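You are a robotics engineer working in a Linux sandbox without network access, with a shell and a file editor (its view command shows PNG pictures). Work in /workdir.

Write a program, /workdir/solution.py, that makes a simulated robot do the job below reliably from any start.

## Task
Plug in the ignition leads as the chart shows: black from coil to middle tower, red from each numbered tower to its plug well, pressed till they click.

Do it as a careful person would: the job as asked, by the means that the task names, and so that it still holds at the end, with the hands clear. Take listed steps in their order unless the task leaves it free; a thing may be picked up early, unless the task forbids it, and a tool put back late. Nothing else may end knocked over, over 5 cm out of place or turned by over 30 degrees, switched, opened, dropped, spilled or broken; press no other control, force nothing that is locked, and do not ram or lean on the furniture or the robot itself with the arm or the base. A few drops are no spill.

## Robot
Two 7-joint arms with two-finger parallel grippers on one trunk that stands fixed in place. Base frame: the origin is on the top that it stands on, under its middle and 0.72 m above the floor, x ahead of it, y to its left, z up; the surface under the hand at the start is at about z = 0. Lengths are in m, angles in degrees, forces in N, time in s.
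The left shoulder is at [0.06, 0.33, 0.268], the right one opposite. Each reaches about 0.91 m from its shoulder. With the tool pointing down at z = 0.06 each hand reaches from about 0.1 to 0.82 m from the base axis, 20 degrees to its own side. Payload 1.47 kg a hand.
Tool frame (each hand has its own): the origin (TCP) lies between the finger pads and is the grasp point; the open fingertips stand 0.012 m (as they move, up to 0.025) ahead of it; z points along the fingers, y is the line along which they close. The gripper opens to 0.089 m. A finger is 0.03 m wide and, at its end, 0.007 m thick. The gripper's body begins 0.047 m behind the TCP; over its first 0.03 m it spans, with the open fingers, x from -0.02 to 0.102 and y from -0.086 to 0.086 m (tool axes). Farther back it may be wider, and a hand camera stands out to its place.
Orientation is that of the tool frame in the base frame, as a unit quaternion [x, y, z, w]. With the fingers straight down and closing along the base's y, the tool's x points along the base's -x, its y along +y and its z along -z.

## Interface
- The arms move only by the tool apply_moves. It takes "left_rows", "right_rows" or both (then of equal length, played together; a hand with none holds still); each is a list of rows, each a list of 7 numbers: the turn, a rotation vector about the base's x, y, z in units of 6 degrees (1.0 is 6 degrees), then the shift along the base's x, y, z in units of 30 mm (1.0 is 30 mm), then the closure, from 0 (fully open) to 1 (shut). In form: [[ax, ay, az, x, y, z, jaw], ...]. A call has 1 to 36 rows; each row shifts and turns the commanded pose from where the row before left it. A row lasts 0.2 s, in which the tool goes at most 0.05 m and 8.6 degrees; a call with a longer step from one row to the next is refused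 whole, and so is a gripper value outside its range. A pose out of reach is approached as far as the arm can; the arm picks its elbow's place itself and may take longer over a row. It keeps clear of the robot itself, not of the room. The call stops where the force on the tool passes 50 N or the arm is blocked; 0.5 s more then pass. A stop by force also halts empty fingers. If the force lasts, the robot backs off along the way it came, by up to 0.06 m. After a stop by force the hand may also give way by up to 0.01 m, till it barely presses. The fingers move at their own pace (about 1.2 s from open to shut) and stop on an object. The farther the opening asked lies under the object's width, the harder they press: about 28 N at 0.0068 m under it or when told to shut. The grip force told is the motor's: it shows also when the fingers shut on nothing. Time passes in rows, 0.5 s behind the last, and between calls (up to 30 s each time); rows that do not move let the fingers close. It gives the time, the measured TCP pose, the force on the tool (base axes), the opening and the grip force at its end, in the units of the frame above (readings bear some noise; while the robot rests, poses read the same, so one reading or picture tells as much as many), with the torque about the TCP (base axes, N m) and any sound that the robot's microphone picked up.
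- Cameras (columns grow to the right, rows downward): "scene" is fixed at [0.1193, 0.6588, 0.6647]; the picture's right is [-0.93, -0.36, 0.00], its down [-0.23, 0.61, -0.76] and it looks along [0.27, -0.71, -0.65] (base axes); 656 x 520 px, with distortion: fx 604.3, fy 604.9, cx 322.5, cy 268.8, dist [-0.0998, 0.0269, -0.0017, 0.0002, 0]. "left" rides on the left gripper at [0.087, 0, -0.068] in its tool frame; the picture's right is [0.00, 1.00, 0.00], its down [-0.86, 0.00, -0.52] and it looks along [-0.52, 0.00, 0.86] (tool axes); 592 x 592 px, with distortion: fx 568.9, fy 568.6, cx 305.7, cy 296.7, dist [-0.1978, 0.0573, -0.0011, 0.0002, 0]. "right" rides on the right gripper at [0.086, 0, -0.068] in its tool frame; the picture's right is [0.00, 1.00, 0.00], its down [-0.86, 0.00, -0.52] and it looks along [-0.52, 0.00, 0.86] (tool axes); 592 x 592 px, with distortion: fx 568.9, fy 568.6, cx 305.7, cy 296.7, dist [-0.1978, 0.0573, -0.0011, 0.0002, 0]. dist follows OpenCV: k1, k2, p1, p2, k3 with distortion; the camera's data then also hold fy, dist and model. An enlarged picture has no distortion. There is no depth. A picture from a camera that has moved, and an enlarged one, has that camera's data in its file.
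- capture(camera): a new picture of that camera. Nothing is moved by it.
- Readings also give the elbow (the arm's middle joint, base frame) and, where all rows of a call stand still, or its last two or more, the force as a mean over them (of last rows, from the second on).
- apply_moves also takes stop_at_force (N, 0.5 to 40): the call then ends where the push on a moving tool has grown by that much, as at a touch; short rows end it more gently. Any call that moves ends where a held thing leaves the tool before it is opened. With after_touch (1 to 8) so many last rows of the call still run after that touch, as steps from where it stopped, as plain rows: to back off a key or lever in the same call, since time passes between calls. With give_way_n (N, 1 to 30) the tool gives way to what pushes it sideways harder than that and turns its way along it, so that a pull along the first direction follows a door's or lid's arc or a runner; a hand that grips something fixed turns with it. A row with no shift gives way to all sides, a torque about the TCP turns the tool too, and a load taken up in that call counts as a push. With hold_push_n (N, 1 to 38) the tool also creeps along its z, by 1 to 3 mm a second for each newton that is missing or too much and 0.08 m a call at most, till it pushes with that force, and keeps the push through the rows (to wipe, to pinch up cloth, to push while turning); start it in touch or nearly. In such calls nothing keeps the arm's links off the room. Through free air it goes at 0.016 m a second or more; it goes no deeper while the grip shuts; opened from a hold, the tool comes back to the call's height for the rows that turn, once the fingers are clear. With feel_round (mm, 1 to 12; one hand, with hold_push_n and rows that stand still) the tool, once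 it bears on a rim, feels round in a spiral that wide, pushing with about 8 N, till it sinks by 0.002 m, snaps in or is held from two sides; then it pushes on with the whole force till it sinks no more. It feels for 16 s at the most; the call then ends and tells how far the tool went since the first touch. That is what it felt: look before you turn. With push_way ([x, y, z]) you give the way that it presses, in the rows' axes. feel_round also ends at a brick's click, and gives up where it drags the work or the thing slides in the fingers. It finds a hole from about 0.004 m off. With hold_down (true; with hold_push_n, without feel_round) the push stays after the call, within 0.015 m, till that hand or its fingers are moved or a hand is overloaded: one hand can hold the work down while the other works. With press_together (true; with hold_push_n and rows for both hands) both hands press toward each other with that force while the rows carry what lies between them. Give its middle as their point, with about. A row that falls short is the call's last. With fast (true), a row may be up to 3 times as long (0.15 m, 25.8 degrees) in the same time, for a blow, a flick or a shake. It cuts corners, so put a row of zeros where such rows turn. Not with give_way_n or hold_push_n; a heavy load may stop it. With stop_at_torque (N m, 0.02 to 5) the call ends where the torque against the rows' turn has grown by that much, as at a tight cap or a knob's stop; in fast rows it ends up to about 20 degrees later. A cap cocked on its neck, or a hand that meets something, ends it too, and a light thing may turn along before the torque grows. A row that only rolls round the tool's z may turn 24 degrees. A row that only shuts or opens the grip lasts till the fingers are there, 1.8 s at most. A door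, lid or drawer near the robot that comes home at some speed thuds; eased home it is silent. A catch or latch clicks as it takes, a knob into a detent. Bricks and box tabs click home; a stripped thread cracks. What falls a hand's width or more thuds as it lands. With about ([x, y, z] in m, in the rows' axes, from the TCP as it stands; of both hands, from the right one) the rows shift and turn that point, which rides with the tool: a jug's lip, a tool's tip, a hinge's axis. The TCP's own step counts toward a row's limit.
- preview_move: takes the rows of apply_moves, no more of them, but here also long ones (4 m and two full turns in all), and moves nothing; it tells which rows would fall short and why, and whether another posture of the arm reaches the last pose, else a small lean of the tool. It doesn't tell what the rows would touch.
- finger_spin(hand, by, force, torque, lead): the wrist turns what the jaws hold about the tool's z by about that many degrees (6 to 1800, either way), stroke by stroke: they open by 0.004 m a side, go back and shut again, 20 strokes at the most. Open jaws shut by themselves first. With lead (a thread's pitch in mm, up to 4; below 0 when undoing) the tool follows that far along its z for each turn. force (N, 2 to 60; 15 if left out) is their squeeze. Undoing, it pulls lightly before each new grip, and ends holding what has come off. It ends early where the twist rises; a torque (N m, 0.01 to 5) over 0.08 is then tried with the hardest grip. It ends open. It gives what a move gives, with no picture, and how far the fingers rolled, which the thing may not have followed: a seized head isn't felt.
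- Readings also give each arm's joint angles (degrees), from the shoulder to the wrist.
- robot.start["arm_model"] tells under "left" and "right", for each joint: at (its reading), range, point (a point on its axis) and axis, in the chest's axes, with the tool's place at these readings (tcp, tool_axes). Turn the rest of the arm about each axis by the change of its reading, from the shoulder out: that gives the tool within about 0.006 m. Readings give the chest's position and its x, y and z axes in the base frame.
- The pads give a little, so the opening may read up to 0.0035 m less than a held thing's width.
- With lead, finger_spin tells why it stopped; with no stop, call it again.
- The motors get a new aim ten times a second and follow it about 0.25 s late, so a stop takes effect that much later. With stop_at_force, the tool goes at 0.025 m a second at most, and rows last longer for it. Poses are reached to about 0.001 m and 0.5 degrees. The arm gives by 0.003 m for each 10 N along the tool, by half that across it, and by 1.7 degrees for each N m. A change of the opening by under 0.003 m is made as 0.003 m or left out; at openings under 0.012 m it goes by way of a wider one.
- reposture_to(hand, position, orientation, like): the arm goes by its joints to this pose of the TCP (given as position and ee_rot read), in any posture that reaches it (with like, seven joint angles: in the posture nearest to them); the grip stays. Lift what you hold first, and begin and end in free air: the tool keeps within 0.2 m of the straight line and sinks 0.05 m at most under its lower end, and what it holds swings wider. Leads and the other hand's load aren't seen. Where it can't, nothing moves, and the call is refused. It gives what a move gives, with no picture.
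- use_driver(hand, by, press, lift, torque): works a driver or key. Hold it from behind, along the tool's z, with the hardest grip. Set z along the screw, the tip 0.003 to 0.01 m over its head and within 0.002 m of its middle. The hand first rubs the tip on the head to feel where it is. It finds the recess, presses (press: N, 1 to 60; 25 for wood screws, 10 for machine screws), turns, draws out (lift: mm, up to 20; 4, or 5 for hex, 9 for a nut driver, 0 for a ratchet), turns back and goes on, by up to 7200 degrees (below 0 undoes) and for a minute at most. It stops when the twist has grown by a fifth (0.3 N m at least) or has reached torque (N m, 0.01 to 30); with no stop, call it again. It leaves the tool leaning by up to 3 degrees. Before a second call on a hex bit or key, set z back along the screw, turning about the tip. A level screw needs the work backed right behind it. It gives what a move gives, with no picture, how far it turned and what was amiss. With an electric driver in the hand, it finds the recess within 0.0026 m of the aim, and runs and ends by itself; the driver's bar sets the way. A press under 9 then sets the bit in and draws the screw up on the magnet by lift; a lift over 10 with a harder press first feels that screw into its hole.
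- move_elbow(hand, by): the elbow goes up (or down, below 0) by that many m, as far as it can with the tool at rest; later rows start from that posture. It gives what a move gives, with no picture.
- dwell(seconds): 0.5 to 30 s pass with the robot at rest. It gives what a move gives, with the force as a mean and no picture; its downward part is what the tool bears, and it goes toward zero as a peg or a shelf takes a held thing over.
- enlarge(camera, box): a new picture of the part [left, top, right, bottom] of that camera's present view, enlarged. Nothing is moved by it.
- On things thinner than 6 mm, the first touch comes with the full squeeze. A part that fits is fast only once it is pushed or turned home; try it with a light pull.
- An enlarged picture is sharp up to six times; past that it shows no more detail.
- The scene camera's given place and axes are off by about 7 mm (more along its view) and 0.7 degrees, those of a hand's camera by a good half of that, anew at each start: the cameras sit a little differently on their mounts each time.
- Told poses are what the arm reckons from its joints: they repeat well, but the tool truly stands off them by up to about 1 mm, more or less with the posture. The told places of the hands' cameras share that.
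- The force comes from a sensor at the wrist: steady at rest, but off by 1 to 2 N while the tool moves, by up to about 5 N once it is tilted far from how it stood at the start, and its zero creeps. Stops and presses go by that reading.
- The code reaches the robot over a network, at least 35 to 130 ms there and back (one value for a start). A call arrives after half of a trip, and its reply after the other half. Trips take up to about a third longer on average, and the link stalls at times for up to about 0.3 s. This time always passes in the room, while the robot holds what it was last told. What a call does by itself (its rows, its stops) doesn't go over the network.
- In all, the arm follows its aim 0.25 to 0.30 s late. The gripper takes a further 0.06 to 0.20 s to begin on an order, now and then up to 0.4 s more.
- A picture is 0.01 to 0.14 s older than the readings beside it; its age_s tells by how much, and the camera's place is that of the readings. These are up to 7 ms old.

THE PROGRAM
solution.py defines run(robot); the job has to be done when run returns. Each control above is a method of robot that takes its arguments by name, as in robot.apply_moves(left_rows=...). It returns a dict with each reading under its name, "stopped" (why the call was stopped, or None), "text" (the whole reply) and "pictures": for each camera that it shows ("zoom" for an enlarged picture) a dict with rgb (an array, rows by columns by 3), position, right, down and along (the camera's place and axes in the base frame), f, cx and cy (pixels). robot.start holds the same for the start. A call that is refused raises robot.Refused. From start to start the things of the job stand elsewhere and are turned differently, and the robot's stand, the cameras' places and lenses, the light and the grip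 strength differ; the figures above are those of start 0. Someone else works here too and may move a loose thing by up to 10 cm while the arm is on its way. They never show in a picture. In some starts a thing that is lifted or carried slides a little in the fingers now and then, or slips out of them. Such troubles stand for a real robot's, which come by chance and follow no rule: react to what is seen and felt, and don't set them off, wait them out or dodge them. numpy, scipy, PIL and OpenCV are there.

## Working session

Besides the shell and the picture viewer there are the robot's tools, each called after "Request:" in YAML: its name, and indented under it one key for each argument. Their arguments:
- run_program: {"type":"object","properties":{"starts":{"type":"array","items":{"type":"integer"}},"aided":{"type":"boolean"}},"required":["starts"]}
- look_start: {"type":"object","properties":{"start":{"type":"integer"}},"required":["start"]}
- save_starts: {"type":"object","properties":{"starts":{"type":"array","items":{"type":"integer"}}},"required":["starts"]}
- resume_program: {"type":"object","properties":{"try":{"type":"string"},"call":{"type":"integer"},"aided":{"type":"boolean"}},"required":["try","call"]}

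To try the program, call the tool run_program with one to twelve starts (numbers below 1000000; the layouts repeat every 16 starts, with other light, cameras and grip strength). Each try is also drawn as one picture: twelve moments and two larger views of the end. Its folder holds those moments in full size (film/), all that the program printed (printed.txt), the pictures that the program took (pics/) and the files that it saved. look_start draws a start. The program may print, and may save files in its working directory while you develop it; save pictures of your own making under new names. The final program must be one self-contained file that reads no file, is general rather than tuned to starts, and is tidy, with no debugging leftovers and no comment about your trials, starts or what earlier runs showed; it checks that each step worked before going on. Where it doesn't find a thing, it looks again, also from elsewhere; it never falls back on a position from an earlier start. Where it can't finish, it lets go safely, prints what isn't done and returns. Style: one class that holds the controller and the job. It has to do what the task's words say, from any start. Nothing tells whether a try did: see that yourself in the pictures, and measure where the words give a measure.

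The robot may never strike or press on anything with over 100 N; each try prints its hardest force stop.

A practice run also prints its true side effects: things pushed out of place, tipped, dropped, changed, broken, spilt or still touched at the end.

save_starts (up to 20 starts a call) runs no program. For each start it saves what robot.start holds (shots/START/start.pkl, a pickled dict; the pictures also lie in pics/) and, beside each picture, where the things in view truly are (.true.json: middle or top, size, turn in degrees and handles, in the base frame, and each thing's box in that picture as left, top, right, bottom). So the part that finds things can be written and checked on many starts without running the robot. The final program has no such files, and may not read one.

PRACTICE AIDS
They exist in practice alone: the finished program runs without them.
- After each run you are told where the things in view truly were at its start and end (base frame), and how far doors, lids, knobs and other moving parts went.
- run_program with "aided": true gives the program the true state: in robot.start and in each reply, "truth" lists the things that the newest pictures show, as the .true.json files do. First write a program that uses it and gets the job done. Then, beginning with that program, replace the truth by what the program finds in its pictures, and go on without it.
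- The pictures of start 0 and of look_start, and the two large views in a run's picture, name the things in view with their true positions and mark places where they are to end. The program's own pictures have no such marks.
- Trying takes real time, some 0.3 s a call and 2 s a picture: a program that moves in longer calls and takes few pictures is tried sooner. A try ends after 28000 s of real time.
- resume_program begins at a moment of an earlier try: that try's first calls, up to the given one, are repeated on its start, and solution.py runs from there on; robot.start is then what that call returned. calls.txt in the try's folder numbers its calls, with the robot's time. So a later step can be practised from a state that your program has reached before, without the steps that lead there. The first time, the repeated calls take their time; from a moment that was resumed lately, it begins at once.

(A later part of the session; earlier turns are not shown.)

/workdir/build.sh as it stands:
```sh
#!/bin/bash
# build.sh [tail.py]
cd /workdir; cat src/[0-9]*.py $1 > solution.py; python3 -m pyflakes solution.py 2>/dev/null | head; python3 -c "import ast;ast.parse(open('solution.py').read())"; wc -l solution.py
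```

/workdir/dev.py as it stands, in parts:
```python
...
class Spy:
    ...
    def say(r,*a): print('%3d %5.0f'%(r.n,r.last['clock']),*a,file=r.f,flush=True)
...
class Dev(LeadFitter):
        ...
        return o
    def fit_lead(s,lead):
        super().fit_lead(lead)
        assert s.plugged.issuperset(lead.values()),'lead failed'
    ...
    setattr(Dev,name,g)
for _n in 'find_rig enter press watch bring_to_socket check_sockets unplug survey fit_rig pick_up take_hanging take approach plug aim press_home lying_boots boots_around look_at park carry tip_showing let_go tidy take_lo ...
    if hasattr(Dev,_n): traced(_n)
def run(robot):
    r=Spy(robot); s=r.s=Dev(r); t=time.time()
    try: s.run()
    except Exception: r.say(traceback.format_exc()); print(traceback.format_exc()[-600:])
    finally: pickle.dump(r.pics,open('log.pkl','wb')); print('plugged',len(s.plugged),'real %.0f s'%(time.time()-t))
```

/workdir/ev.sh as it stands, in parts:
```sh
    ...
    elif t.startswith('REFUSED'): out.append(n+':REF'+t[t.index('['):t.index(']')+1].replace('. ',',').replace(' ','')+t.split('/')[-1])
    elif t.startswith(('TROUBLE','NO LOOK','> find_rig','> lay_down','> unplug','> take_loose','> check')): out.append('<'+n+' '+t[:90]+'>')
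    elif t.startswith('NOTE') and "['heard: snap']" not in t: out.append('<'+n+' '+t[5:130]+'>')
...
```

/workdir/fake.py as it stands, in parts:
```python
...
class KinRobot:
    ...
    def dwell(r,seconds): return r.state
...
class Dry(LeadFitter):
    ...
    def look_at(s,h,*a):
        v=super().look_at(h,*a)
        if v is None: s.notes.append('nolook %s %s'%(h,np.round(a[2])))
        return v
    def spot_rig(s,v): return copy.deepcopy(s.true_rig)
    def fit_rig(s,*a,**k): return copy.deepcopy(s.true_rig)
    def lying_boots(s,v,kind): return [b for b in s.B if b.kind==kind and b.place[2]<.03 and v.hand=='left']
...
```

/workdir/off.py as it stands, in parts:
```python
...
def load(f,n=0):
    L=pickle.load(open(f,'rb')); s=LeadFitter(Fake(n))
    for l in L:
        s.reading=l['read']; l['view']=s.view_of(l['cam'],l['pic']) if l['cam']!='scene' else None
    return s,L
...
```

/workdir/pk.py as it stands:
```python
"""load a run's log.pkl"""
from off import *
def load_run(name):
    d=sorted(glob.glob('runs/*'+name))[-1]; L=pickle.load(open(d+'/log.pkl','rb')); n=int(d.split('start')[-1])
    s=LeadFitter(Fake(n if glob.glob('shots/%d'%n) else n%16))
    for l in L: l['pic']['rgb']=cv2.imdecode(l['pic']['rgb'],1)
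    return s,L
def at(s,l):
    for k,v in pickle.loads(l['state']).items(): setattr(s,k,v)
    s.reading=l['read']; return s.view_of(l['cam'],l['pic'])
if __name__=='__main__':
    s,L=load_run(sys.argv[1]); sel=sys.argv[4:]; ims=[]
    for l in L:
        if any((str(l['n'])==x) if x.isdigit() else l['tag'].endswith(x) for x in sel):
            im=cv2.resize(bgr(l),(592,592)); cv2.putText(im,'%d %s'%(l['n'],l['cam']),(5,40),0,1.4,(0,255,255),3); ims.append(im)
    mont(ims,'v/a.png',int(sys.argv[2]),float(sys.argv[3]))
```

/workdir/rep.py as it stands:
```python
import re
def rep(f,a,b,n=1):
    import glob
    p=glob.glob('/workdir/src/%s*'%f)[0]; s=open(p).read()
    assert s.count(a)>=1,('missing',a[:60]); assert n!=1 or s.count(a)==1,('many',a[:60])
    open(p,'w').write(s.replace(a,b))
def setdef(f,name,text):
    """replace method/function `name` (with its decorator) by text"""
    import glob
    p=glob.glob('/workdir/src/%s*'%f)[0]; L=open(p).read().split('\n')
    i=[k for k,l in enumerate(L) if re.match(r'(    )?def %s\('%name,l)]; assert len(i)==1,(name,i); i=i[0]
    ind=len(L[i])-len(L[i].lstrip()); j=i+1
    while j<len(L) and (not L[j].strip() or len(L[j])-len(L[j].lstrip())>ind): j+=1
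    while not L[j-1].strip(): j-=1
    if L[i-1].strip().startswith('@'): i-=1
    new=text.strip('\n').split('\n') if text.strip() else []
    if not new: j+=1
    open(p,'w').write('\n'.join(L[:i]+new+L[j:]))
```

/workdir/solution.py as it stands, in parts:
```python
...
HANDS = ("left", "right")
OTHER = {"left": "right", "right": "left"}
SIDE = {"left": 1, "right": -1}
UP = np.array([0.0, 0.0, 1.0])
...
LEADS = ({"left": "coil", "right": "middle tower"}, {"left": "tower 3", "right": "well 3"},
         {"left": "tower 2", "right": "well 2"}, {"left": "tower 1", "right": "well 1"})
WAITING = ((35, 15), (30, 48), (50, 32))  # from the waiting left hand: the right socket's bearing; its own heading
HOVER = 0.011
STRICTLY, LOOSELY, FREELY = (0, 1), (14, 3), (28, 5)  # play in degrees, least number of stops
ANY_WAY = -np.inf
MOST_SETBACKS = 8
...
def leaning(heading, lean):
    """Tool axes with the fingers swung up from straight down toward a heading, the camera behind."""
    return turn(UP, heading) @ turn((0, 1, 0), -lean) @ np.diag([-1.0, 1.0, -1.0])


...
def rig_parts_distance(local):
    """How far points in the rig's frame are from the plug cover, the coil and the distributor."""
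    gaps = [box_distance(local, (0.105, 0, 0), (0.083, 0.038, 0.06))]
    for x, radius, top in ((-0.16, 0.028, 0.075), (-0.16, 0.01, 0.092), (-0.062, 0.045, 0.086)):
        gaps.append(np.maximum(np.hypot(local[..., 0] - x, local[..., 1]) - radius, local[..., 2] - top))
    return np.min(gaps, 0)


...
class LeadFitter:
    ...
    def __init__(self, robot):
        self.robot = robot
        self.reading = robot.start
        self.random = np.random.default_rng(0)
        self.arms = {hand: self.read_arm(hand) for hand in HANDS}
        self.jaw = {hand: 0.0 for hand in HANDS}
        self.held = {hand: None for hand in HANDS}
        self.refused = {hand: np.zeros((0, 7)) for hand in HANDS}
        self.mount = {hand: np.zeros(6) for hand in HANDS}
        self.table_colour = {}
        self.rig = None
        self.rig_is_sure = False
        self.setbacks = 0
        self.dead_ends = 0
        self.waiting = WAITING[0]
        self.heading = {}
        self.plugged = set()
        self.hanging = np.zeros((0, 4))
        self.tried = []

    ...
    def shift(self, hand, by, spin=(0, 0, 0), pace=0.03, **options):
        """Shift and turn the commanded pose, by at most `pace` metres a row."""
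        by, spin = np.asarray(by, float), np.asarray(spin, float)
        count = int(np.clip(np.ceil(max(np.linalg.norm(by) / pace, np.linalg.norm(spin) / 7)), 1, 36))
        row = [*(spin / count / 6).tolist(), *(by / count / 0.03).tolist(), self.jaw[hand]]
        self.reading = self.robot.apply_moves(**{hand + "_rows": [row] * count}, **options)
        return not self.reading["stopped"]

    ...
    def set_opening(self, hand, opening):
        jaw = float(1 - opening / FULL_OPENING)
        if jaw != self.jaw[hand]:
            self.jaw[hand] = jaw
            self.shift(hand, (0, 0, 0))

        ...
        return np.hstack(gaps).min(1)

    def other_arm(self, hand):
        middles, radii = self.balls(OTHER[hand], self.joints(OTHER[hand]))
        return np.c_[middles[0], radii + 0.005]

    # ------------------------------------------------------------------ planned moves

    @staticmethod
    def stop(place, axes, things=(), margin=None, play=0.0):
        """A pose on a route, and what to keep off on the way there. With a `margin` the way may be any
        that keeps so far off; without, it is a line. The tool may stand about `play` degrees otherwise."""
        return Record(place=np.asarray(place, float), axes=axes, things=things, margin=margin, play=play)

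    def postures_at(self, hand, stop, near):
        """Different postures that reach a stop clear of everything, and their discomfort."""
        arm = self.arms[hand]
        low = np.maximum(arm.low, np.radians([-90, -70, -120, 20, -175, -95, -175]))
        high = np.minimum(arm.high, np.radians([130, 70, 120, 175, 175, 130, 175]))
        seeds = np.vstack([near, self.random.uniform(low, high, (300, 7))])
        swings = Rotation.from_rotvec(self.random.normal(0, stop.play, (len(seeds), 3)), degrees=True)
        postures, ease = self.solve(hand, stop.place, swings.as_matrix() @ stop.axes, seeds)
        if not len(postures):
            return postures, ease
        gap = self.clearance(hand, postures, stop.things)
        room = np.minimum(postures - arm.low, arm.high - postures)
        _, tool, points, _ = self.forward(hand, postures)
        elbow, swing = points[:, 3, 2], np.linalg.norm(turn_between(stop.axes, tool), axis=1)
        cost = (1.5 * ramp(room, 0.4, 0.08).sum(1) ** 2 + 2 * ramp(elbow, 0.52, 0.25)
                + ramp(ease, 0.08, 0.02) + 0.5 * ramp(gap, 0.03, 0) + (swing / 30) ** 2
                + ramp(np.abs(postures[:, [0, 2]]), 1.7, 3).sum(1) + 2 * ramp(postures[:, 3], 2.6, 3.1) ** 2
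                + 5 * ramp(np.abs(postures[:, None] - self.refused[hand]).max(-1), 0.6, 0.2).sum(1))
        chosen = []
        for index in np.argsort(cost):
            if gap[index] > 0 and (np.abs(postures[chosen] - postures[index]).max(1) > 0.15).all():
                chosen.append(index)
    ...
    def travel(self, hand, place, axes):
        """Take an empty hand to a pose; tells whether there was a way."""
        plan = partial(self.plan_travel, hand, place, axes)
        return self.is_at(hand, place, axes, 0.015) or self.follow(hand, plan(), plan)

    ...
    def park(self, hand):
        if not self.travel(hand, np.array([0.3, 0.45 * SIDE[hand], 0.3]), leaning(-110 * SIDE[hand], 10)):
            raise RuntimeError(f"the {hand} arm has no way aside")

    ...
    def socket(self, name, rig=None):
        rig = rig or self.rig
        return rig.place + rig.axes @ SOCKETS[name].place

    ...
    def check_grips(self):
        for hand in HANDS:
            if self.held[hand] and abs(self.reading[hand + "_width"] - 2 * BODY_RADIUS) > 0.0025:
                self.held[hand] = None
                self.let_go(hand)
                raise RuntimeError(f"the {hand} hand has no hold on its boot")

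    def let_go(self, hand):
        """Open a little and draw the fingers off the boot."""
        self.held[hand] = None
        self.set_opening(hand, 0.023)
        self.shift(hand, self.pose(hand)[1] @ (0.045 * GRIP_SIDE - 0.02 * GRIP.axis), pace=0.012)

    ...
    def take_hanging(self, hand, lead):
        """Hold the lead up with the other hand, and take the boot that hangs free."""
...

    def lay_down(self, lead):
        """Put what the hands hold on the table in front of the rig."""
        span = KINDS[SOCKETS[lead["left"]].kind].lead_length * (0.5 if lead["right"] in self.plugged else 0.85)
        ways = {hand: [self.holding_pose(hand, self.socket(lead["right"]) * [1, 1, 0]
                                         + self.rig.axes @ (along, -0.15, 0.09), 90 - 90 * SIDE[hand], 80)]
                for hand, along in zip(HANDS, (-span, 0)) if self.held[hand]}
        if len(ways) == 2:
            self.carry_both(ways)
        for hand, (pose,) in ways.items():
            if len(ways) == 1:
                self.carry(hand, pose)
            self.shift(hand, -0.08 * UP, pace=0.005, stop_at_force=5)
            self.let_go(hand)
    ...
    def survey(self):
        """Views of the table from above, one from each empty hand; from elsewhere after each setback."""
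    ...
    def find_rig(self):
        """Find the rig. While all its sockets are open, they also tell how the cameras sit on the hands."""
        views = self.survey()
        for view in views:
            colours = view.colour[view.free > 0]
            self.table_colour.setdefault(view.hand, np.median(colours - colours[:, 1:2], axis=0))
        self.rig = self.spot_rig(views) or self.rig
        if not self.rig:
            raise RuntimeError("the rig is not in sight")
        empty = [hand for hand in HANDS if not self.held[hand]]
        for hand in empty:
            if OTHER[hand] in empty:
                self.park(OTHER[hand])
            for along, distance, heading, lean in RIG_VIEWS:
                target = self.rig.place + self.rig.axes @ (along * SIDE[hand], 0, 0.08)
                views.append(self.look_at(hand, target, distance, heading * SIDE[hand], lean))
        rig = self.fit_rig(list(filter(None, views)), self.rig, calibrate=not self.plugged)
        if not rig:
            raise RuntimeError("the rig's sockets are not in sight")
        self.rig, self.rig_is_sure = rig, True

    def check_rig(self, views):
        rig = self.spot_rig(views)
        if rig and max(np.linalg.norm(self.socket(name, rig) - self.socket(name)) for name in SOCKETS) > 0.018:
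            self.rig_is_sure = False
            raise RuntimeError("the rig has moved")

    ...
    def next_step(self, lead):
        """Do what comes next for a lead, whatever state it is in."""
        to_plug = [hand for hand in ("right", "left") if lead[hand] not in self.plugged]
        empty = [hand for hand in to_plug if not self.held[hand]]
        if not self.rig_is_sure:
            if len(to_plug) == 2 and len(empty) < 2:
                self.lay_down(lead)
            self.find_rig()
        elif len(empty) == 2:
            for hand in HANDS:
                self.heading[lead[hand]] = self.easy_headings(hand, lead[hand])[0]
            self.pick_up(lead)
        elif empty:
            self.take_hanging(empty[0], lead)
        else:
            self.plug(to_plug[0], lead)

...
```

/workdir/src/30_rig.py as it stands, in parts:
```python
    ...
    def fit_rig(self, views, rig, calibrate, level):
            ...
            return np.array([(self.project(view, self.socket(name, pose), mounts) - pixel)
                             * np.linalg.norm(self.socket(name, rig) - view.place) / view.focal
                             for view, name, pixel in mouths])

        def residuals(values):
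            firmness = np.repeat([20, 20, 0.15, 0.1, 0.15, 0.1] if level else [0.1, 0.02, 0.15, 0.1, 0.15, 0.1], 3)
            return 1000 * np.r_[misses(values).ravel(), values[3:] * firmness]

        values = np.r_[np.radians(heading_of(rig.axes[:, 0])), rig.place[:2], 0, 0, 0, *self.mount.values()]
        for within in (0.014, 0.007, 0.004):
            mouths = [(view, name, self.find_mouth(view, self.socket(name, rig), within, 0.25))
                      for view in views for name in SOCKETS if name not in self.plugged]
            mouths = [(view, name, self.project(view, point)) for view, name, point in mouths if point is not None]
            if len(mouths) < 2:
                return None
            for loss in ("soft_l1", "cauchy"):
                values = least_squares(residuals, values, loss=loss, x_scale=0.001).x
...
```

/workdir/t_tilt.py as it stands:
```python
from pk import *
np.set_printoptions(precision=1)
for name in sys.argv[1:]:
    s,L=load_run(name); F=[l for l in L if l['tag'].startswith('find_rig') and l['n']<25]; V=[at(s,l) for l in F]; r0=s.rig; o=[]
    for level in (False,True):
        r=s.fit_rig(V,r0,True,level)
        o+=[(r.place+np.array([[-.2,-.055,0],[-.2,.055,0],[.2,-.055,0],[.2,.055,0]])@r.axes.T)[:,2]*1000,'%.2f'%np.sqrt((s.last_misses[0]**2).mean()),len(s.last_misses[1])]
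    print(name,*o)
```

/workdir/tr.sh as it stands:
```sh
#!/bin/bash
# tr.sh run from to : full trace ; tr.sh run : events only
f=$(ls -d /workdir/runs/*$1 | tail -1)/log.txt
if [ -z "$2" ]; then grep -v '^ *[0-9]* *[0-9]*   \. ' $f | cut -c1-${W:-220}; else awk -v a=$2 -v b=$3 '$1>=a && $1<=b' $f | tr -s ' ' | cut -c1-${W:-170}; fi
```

```bash
cd /workdir && python3 - <<'E'
from rep import *
rep('30','''            firmness = np.repeat([20, 20, 0.15, 0.1, 0.15, 0.1] if level else [0.1, 0.02, 0.15, 0.1, 0.15, 0.1], 3)
''','''            firmness = np.repeat([20 if level else 0.02, 0.15, 0.1, 0.15, 0.1], 3)
''')
rep('30','''0, 0, 0, *self.mount.values()]''','''0, 0, 0, self.mount["left"], self.mount["right"]]''')
E
export OMP_NUM_THREADS=1; python3 t_tilt.py 015_start{25,7,8,10,15,18,20,27,28,29,30,32} 014_start{1,3,5,6} 2>&1 | tail -20
```

```text
015_start25 [ 5.5  5.5 -0.1 -0.1] 0.25 51 [0. 0. 0. 0.] 0.57 51
015_start7 [-1.3 -1.  -0.5 -0.2] 0.16 50 [-0. -0. -0. -0.] 0.18 50
015_start8 [-0.6 -0.5  0.5  0.6] 0.11 49 [-0. -0. -0. -0.] 0.13 49
015_start10 [0.1 0.1 0.8 0.8] 0.28 46 [0. 0. 0. 0.] 0.30 46
015_start15 [0.4 0.6 0.7 1. ] 0.11 50 [0. 0. 0. 0.] 0.14 50
015_start18 [0.2 0.3 0.2 0.3] 0.17 51 [0. 0. 0. 0.] 0.17 51
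015_start20 [-0.8 -0.7  0.8  0.8] 0.12 48 [-0. -0. -0. -0.] 0.16 48
015_start27 [-1.6 -1.7 -0.3 -0.4] 0.29 47 [-0. -0. -0. -0.] 0.33 47
015_start28 [-0.6 -0.6  1.   1. ] 0.20 47 [0. 0. 0. 0.] 0.23 47
015_start29 [-0.5 -0.2  0.4  0.7] 0.26 49 [0. 0. 0. 0.] 0.27 49
015_start30 [-1.4 -1.6 -0.9 -1.1] 0.35 51 [-0. -0. -0. -0.] 0.38 51
015_start32 [-0.9 -0.8  0.7  0.8] 0.26 47 [-0. -0.  0.  0.] 0.39 48
014_start1 [ 0.7  0.5 -0.8 -1.1] 0.28 50 [-0. -0. -0. -0.] 0.30 49
014_start3 [-1.6 -1.6  1.1  1.1] 0.30 51 [-0. -0. -0. -0.] 0.36 51
014_start5 [-1.1 -1.  -0.4 -0.3] 0.16 53 [-0. -0. -0. -0.] 0.19 53
014_start6 [-1.  -0.9  0.3  0.4] 0.25 51 [-0. -0. -0. -0.] 0.26 51
```

```bash
cd /workdir && cat > t_lg.py <<'E'
import glob,re,sys,numpy as np,collections
D=collections.defaultdict(list)
for d in sorted(sum((glob.glob('runs/'+a) for a in sys.argv[1:]),[])):
    nm=None
    for l in open(d+'/log.txt'):
        if '> aim' in l: nm=l.split('aim ')[1].strip()
        if "['let_go']" in l and '  . ' in l and nm:
            m=re.findall(r'\[(.*?)\]',l); F=np.array(m[1].split(),float); w=re.search(r'w (\S+)/(\S+)',l); w=float(w[1] if 'left' in nm else w[2])
            D[nm].append('%.0f/%.1f'%(np.linalg.norm(F),w)); nm=None
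for k,v in D.items(): print(k,' '.join(v))
E
python3 t_lg.py '014*' '015*'; python3 pk.py 015_start27 4 0.55 157 158 245 246
```

```text
right middle tower 3/22.4 1/22.4 1/22.4 1/22.9 0/22.8 1/22.5 0/22.8 3/22.4 0/22.4 3/22.9 1/22.4 0/22.5 2/22.4 0/22.8 1/22.4 1/22.9
left coil 1/22.8 0/22.8 1/22.8 0/22.9 1/22.8 0/22.5 0/22.4 1/22.4 1/22.8 1/22.4 1/22.4 1/22.5 0/22.4 1/22.4 1/22.8 1/22.9
right well 3 3/22.4 1/22.4 1/22.4 1/22.4 0/23.6 1/22.5 1/22.4 3/22.4 0/22.4 4/23.7 1/22.4 0/22.9 1/22.4 0/22.4 1/22.4 1/22.3
left tower 3 2/22.4 3/21.3 3/22.4 3/21.1 1/20.9 3/20.8 3/20.7 2/22.1 5/22.0 3/20.8 3/21.6 3/20.8 2/21.2 2/22.1 2/22.4 3/20.8
right well 2 2/22.4 1/22.4 1/22.8 2/22.9 0/22.4 1/22.5 1/22.4 3/22.4 1/22.4 3/22.9 0/22.4 1/22.5 1/22.4 0/22.8 2/22.4 0/22.3
left tower 2 3/22.4 3/22.4 1/22.4 1/22.4 2/22.4 3/22.5 1/22.4 3/22.1 3/22.4 4/22.4 5/22.4 4/22.1 3/22.4 1/22.4 4/22.1 2/22.9
right well 1 2/22.4 1/22.8 0/22.4 0/22.9 1/22.4 1/22.5 1/22.8 3/22.4 4/22.4 1/22.4 1/22.9 1/22.4 0/22.8 1/22.4 0/22.3
left tower 1 1/22.8 1/22.4 0/22.4 1/22.4 1/22.5 1/22.4 2/22.7 1/22.4 1/22.4 1/22.9 1/22.8 0/22.8 1/22.4 2/22.3
```

View /workdir/v/a.png

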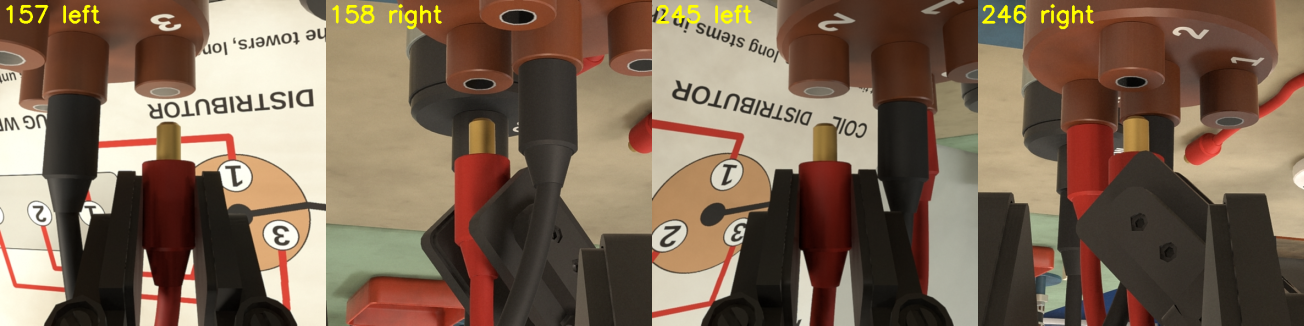

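```bash
cd /workdir && W=130 ./tr.sh 015_start15 265 272 | cut -d' ' -f2,4-; grep -B4 "left the tool" runs/012_start2/log.txt | tr -s ' ' | cut -c1-110; python3 pk.py 015_start15 2 0.6 $(python3 - <<'E'
from pk import *
s,L=load_run('015_start15'); print(*[l['n'] for l in L if 272<l['n']<290 and 'survey' in l['tag']])
E
)
```

```text
485 apply left [242.5 164.4 56. ] F [ 0.3 -0.7 -0.7] w 29.2/88.8 [ 84 7 -19 146 -26 67 161] ['take']
485 1 short [249.1 194.3 7.7] [20.9 97.8 -0.8] 0.77 err(ax,lat,deep) [ 0.2 -1. -1.3] ang [-1.8 -0.5]
485 1 short [249.1 194.3 7.4] [20.9 97.8 -0.9] 0.77 err(ax,lat,deep) [ 0.3 -1. -1.6] ang [-1.8 -0.5]
485 1 short [249. 194.2 8.5] [21. 97.8 0. ] 0.77 err(ax,lat,deep) [ 0.1 -1. -0.5] ang [-1.8 -0. ]
487 apply left [242.2 165.7 28.4] F [0.3 0.1 1.4] w 29.2/88.8 [ 83 12 -19 146 -26 62 162] ['take']
489 apply left [242.4 165.4 28.6] F [ 0.2 -1.2 -0.2] w 16.8/88.8 [ 83 13 -19 146 -26 62 162] ['take']
489 take True
490 apply left [242. 165.1 78.6] F [ 0.3 -0.9 -1.4] w 16.8/88.8 [ 83 3 -18 146 -26 71 160] ['pick_up']
490 take_hanging right
494 repos left [254.5 148.3 162.8] F [ 0.6 -0.6 -0.6] w 0.0/88.8 [ 78 -21 -20 147 -23 75 145] ['carry']
494 left ['carry'] ['heard: thud', 'stopped (left hand): the held thing left the tool; the commanded pose is now the meas
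496 apply left [254. 148.6 162.3] F [ 0.1 -0.6 -0.6] w 22.9/88.8 [ 78 -21 -20 147 -23 75 145] ['let_go']
497 apply left [255. 144.1 211.2] F [ 0.2 -0.3 -0.9] w 22.9/88.8 [ 77 -24 -18 141 -21 84 143] ['let_go']
497 the left hand has no hold on its boot take_hanging/carry
497 pick_up
121 180 < take True
122 182 . apply right [ 296.7 -326.6 78. ] F [ 0.3 0.1 -0.5] w 88.8/16.8 [ 32 -10 2 162 -44 62 153] ['pick_up'
122 182 > take_hanging left
123 184 . repos right [ 288.6 -258.2 172.2] F [ 0.2 -0.3 0.2] w 88.8/0.0 [ 40 -24 -3 150 -22 78 148] ['carry']
123 184 NOTE right ['carry'] ['heard: thud', 'stopped (right hand): the held thing left the tool; the commande
```

View /workdir/v/a.png

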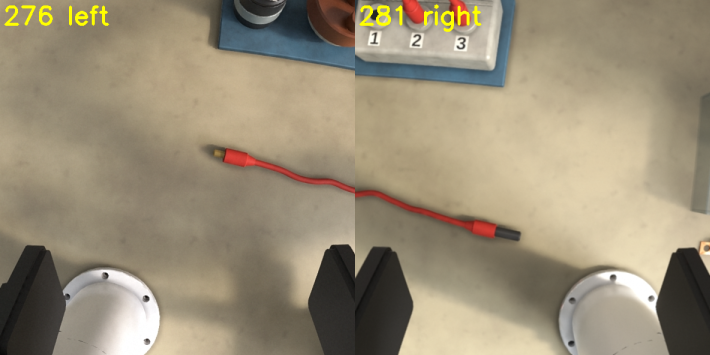

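```bash
cd /workdir && cat > p4.py <<'E'
from rep import *
rep('00','''        self.setbacks = 0
''','''        self.nudges = 0
        self.setbacks = 0
''')
rep('00','''HOVER = 0.011
''','''HOVER = 0.011
EASED_OPENING = 0.0215
''')
rep('50','self.set_opening(hand, 0.023)','self.set_opening(hand, EASED_OPENING)')
rep('60','self.set_opening(hand, 0.023)','self.set_opening(hand, EASED_OPENING)')
rep('70','''        rig = self.fit_rig(list(filter(None, views)), self.rig, calibrate=not self.plugged)
''','''        views, bare = list(filter(None, views)), not self.plugged
        rig = self.fit_rig(views, self.rig, calibrate=bare, level=not bare)
        if rig and not self.raised_ends(rig):
            rig = self.fit_rig(views, rig, calibrate=bare, level=True)
''')
rep('70','''    def check_rig(self, views):''','''    @staticmethod
    def raised_ends(rig):
        """The hands on whose side the rig's front corner is off the table."""
        return [hand for hand in HANDS if (rig.place + rig.axes @ (-0.2 * SIDE[hand], -0.055, 0))[2] > 0.0033]

    def ease_rig_off(self, hand):
        """Nudge an end of the rig that stands on a lead off it, toward the chart."""
        self.nudges += 1
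        front = np.array([-0.16 * SIDE[hand], -0.06, 0.04])
        axes = self.rig.axes @ leaning(90, 30)
        fingertip = axes @ (-0.015, 0, 0.025)
        self.park(OTHER[hand])
        self.set_opening(hand, 0.004)
        if not self.travel(hand, self.rig.place + self.rig.axes @ front - fingertip, axes):
            raise RuntimeError(f"the {hand} hand has no way to the rig's raised end")
        self.rig_is_sure = False
        self.shift(hand, (rig_parts_distance(front) + 0.02) * self.rig.axes[:, 1], pace=0.003, stop_at_force=15)
        self.shift(hand, 0.02 * UP - 0.04 * self.rig.axes[:, 1], pace=0.012)

    def check_rig(self, views):''')
rep('70','''        elif len(empty) == 2:
''','''        elif self.raised_ends(self.rig) and self.nudges < 2:
            self.ease_rig_off(self.raised_ends(self.rig)[0])
        elif len(empty) == 2:
''')
rep('70','''        elif empty:
            self.take_hanging(empty[0], lead)
''','''        elif empty and len(to_plug) == 2:
            self.take_hanging(empty[0], lead)
        elif empty:
            self.take_loose_end(lead)
''')
rep('50','''    def lay_down(self, lead):''','''    def take_loose_end(self, lead):
        root = self.socket(lead["right"])
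        self.survey()
        for hand in HANDS:
            self.park(OTHER[hand])
            for along, heading, lean in ((-0.2, -10, 5), (-0.1, -50, 15), (0, -20, 0)):
                target = root * [1, 1, 0] + self.rig.axes @ (along * SIDE[hand], -0.06, 0.04)
                self.look_at(hand, target, 0.33, heading * SIDE[hand], lean)
        assert False, "data"

    def lay_down(self, lead):''')
s=open('dev.py').read()
s=s.replace('''    def fit_lead(s,lead):''','''    def fault(s,name,phase,hand):
        if (name,phase) in s.faults:
            s.faults.remove((name,phase)); s.robot.say('TROUBLE FAULT',name,phase,hand)
            if phase=='lay': s.lay_down([l for l in LEADS if name in l.values()][0]); raise RuntimeError('laid')
            s.set_opening(hand,.03); s.reading=s.robot.dwell(seconds=2); s.set_opening(hand,0); s.check_grips(); raise RuntimeError('fault')
    def bring_to_socket(s,hand,lead):
        s.fault(lead[hand],'wait',hand); s.fault(lead[hand],'lay',hand)
        super().bring_to_socket(hand,lead)
        s.fault(lead[hand],'over',hand); s.fault(lead[hand],'other',OTHER[hand])
    def fit_lead(s,lead):''')
s=s.replace("r=Spy(robot); s=r.s=Dev(r);","r=Spy(robot); s=r.s=Dev(r); s.faults=list(FAULTS.get(tuple(np.round(robot.start['pictures']['scene']['position'],3).tolist()),()));")
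s=s.replace('take_free_end','take_loose_end ease_rig_off')
open('dev.py','w').write(s)
E
python3 p4.py; cat > mk.py <<'E'
"""mk.py '25:coil/wait,tower 3/over;...' -> builds solution.py with dev tail and faults"""
import sys,pickle,numpy as np,os
F={}
for part in filter(None,(sys.argv[1] if len(sys.argv)>1 else '').split(';')):
    n,f=part.split(':'); s=pickle.load(open('shots/%d/start.pkl'%int(n),'rb'))
    k=tuple(np.round(s['pictures']['scene']['position'],3).tolist()); assert k not in F,n
    full=lambda a:{'m':'middle tower','c':'coil'}.get(a) or {'t':'tower ','w':'well '}[a[0]]+a[1]
    F[k]=[(full(x.split('/')[0]),x.split('/')[1]) for x in f.split(',')]
open('tail.py','w').write(open('dev.py').read()+'\nFAULTS=%r\n'%F); os.system('./build.sh tail.py')
E
python3 mk.py '0:c/wait;1:c/over;2:c/lay;3:t3/wait;4:t3/over;5:t3/lay;6:t2/wait;7:t2/over;8:m/over,w3/other,t2/lay;25:t1/wait;10:m/other,w3/over,t1/over;11:m/lay,w3/lay,w2/wait,t1/lay'; sed -i "s/'> lay_down',/'> lay_down','> ease',/" ev.sh; sed -i 's/    def fit_rig(s,\*a,\*\*k)/    def fit_rig(s,*a,**k)/' fake.py; python3 fake.py 9 3 | tail -4
```

```text
1364 solution.py
All leads are plugged in.
9 0 [ 0.45 -0.04] -81 R l mr cl L r w3 t3 R l w2 t2 tw10 R l w1 t1 calls 215 51s
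All leads are plugged in.
3 0 [0.41 0.02] -92 R l mr cl L r w3 t3 L r w2 t2 R! tw-4 L r w1 t1 calls 218 53s
```

```bash
cd /workdir && tail -2 solution.py | cut -c1-300 && ls runs | tail -3
```

```text
FAULTS={(0.119, 0.659, 0.665): [('coil', 'wait')], (0.12, -0.121, 0.958): [('coil', 'over')], (0.014, 0.057, 0.975): [('coil', 'lay')], (-0.191, 0.467, 0.749): [('tower 3', 'wait')], (-0.034, 0.07, 0.982): [('tower 3', 'over')], (0.187, 0.637, 0.702): [('tower 3', 'lay')], (-0.058, 0.168, 1.303): [(
015_start7
015_start8
016_start25
```

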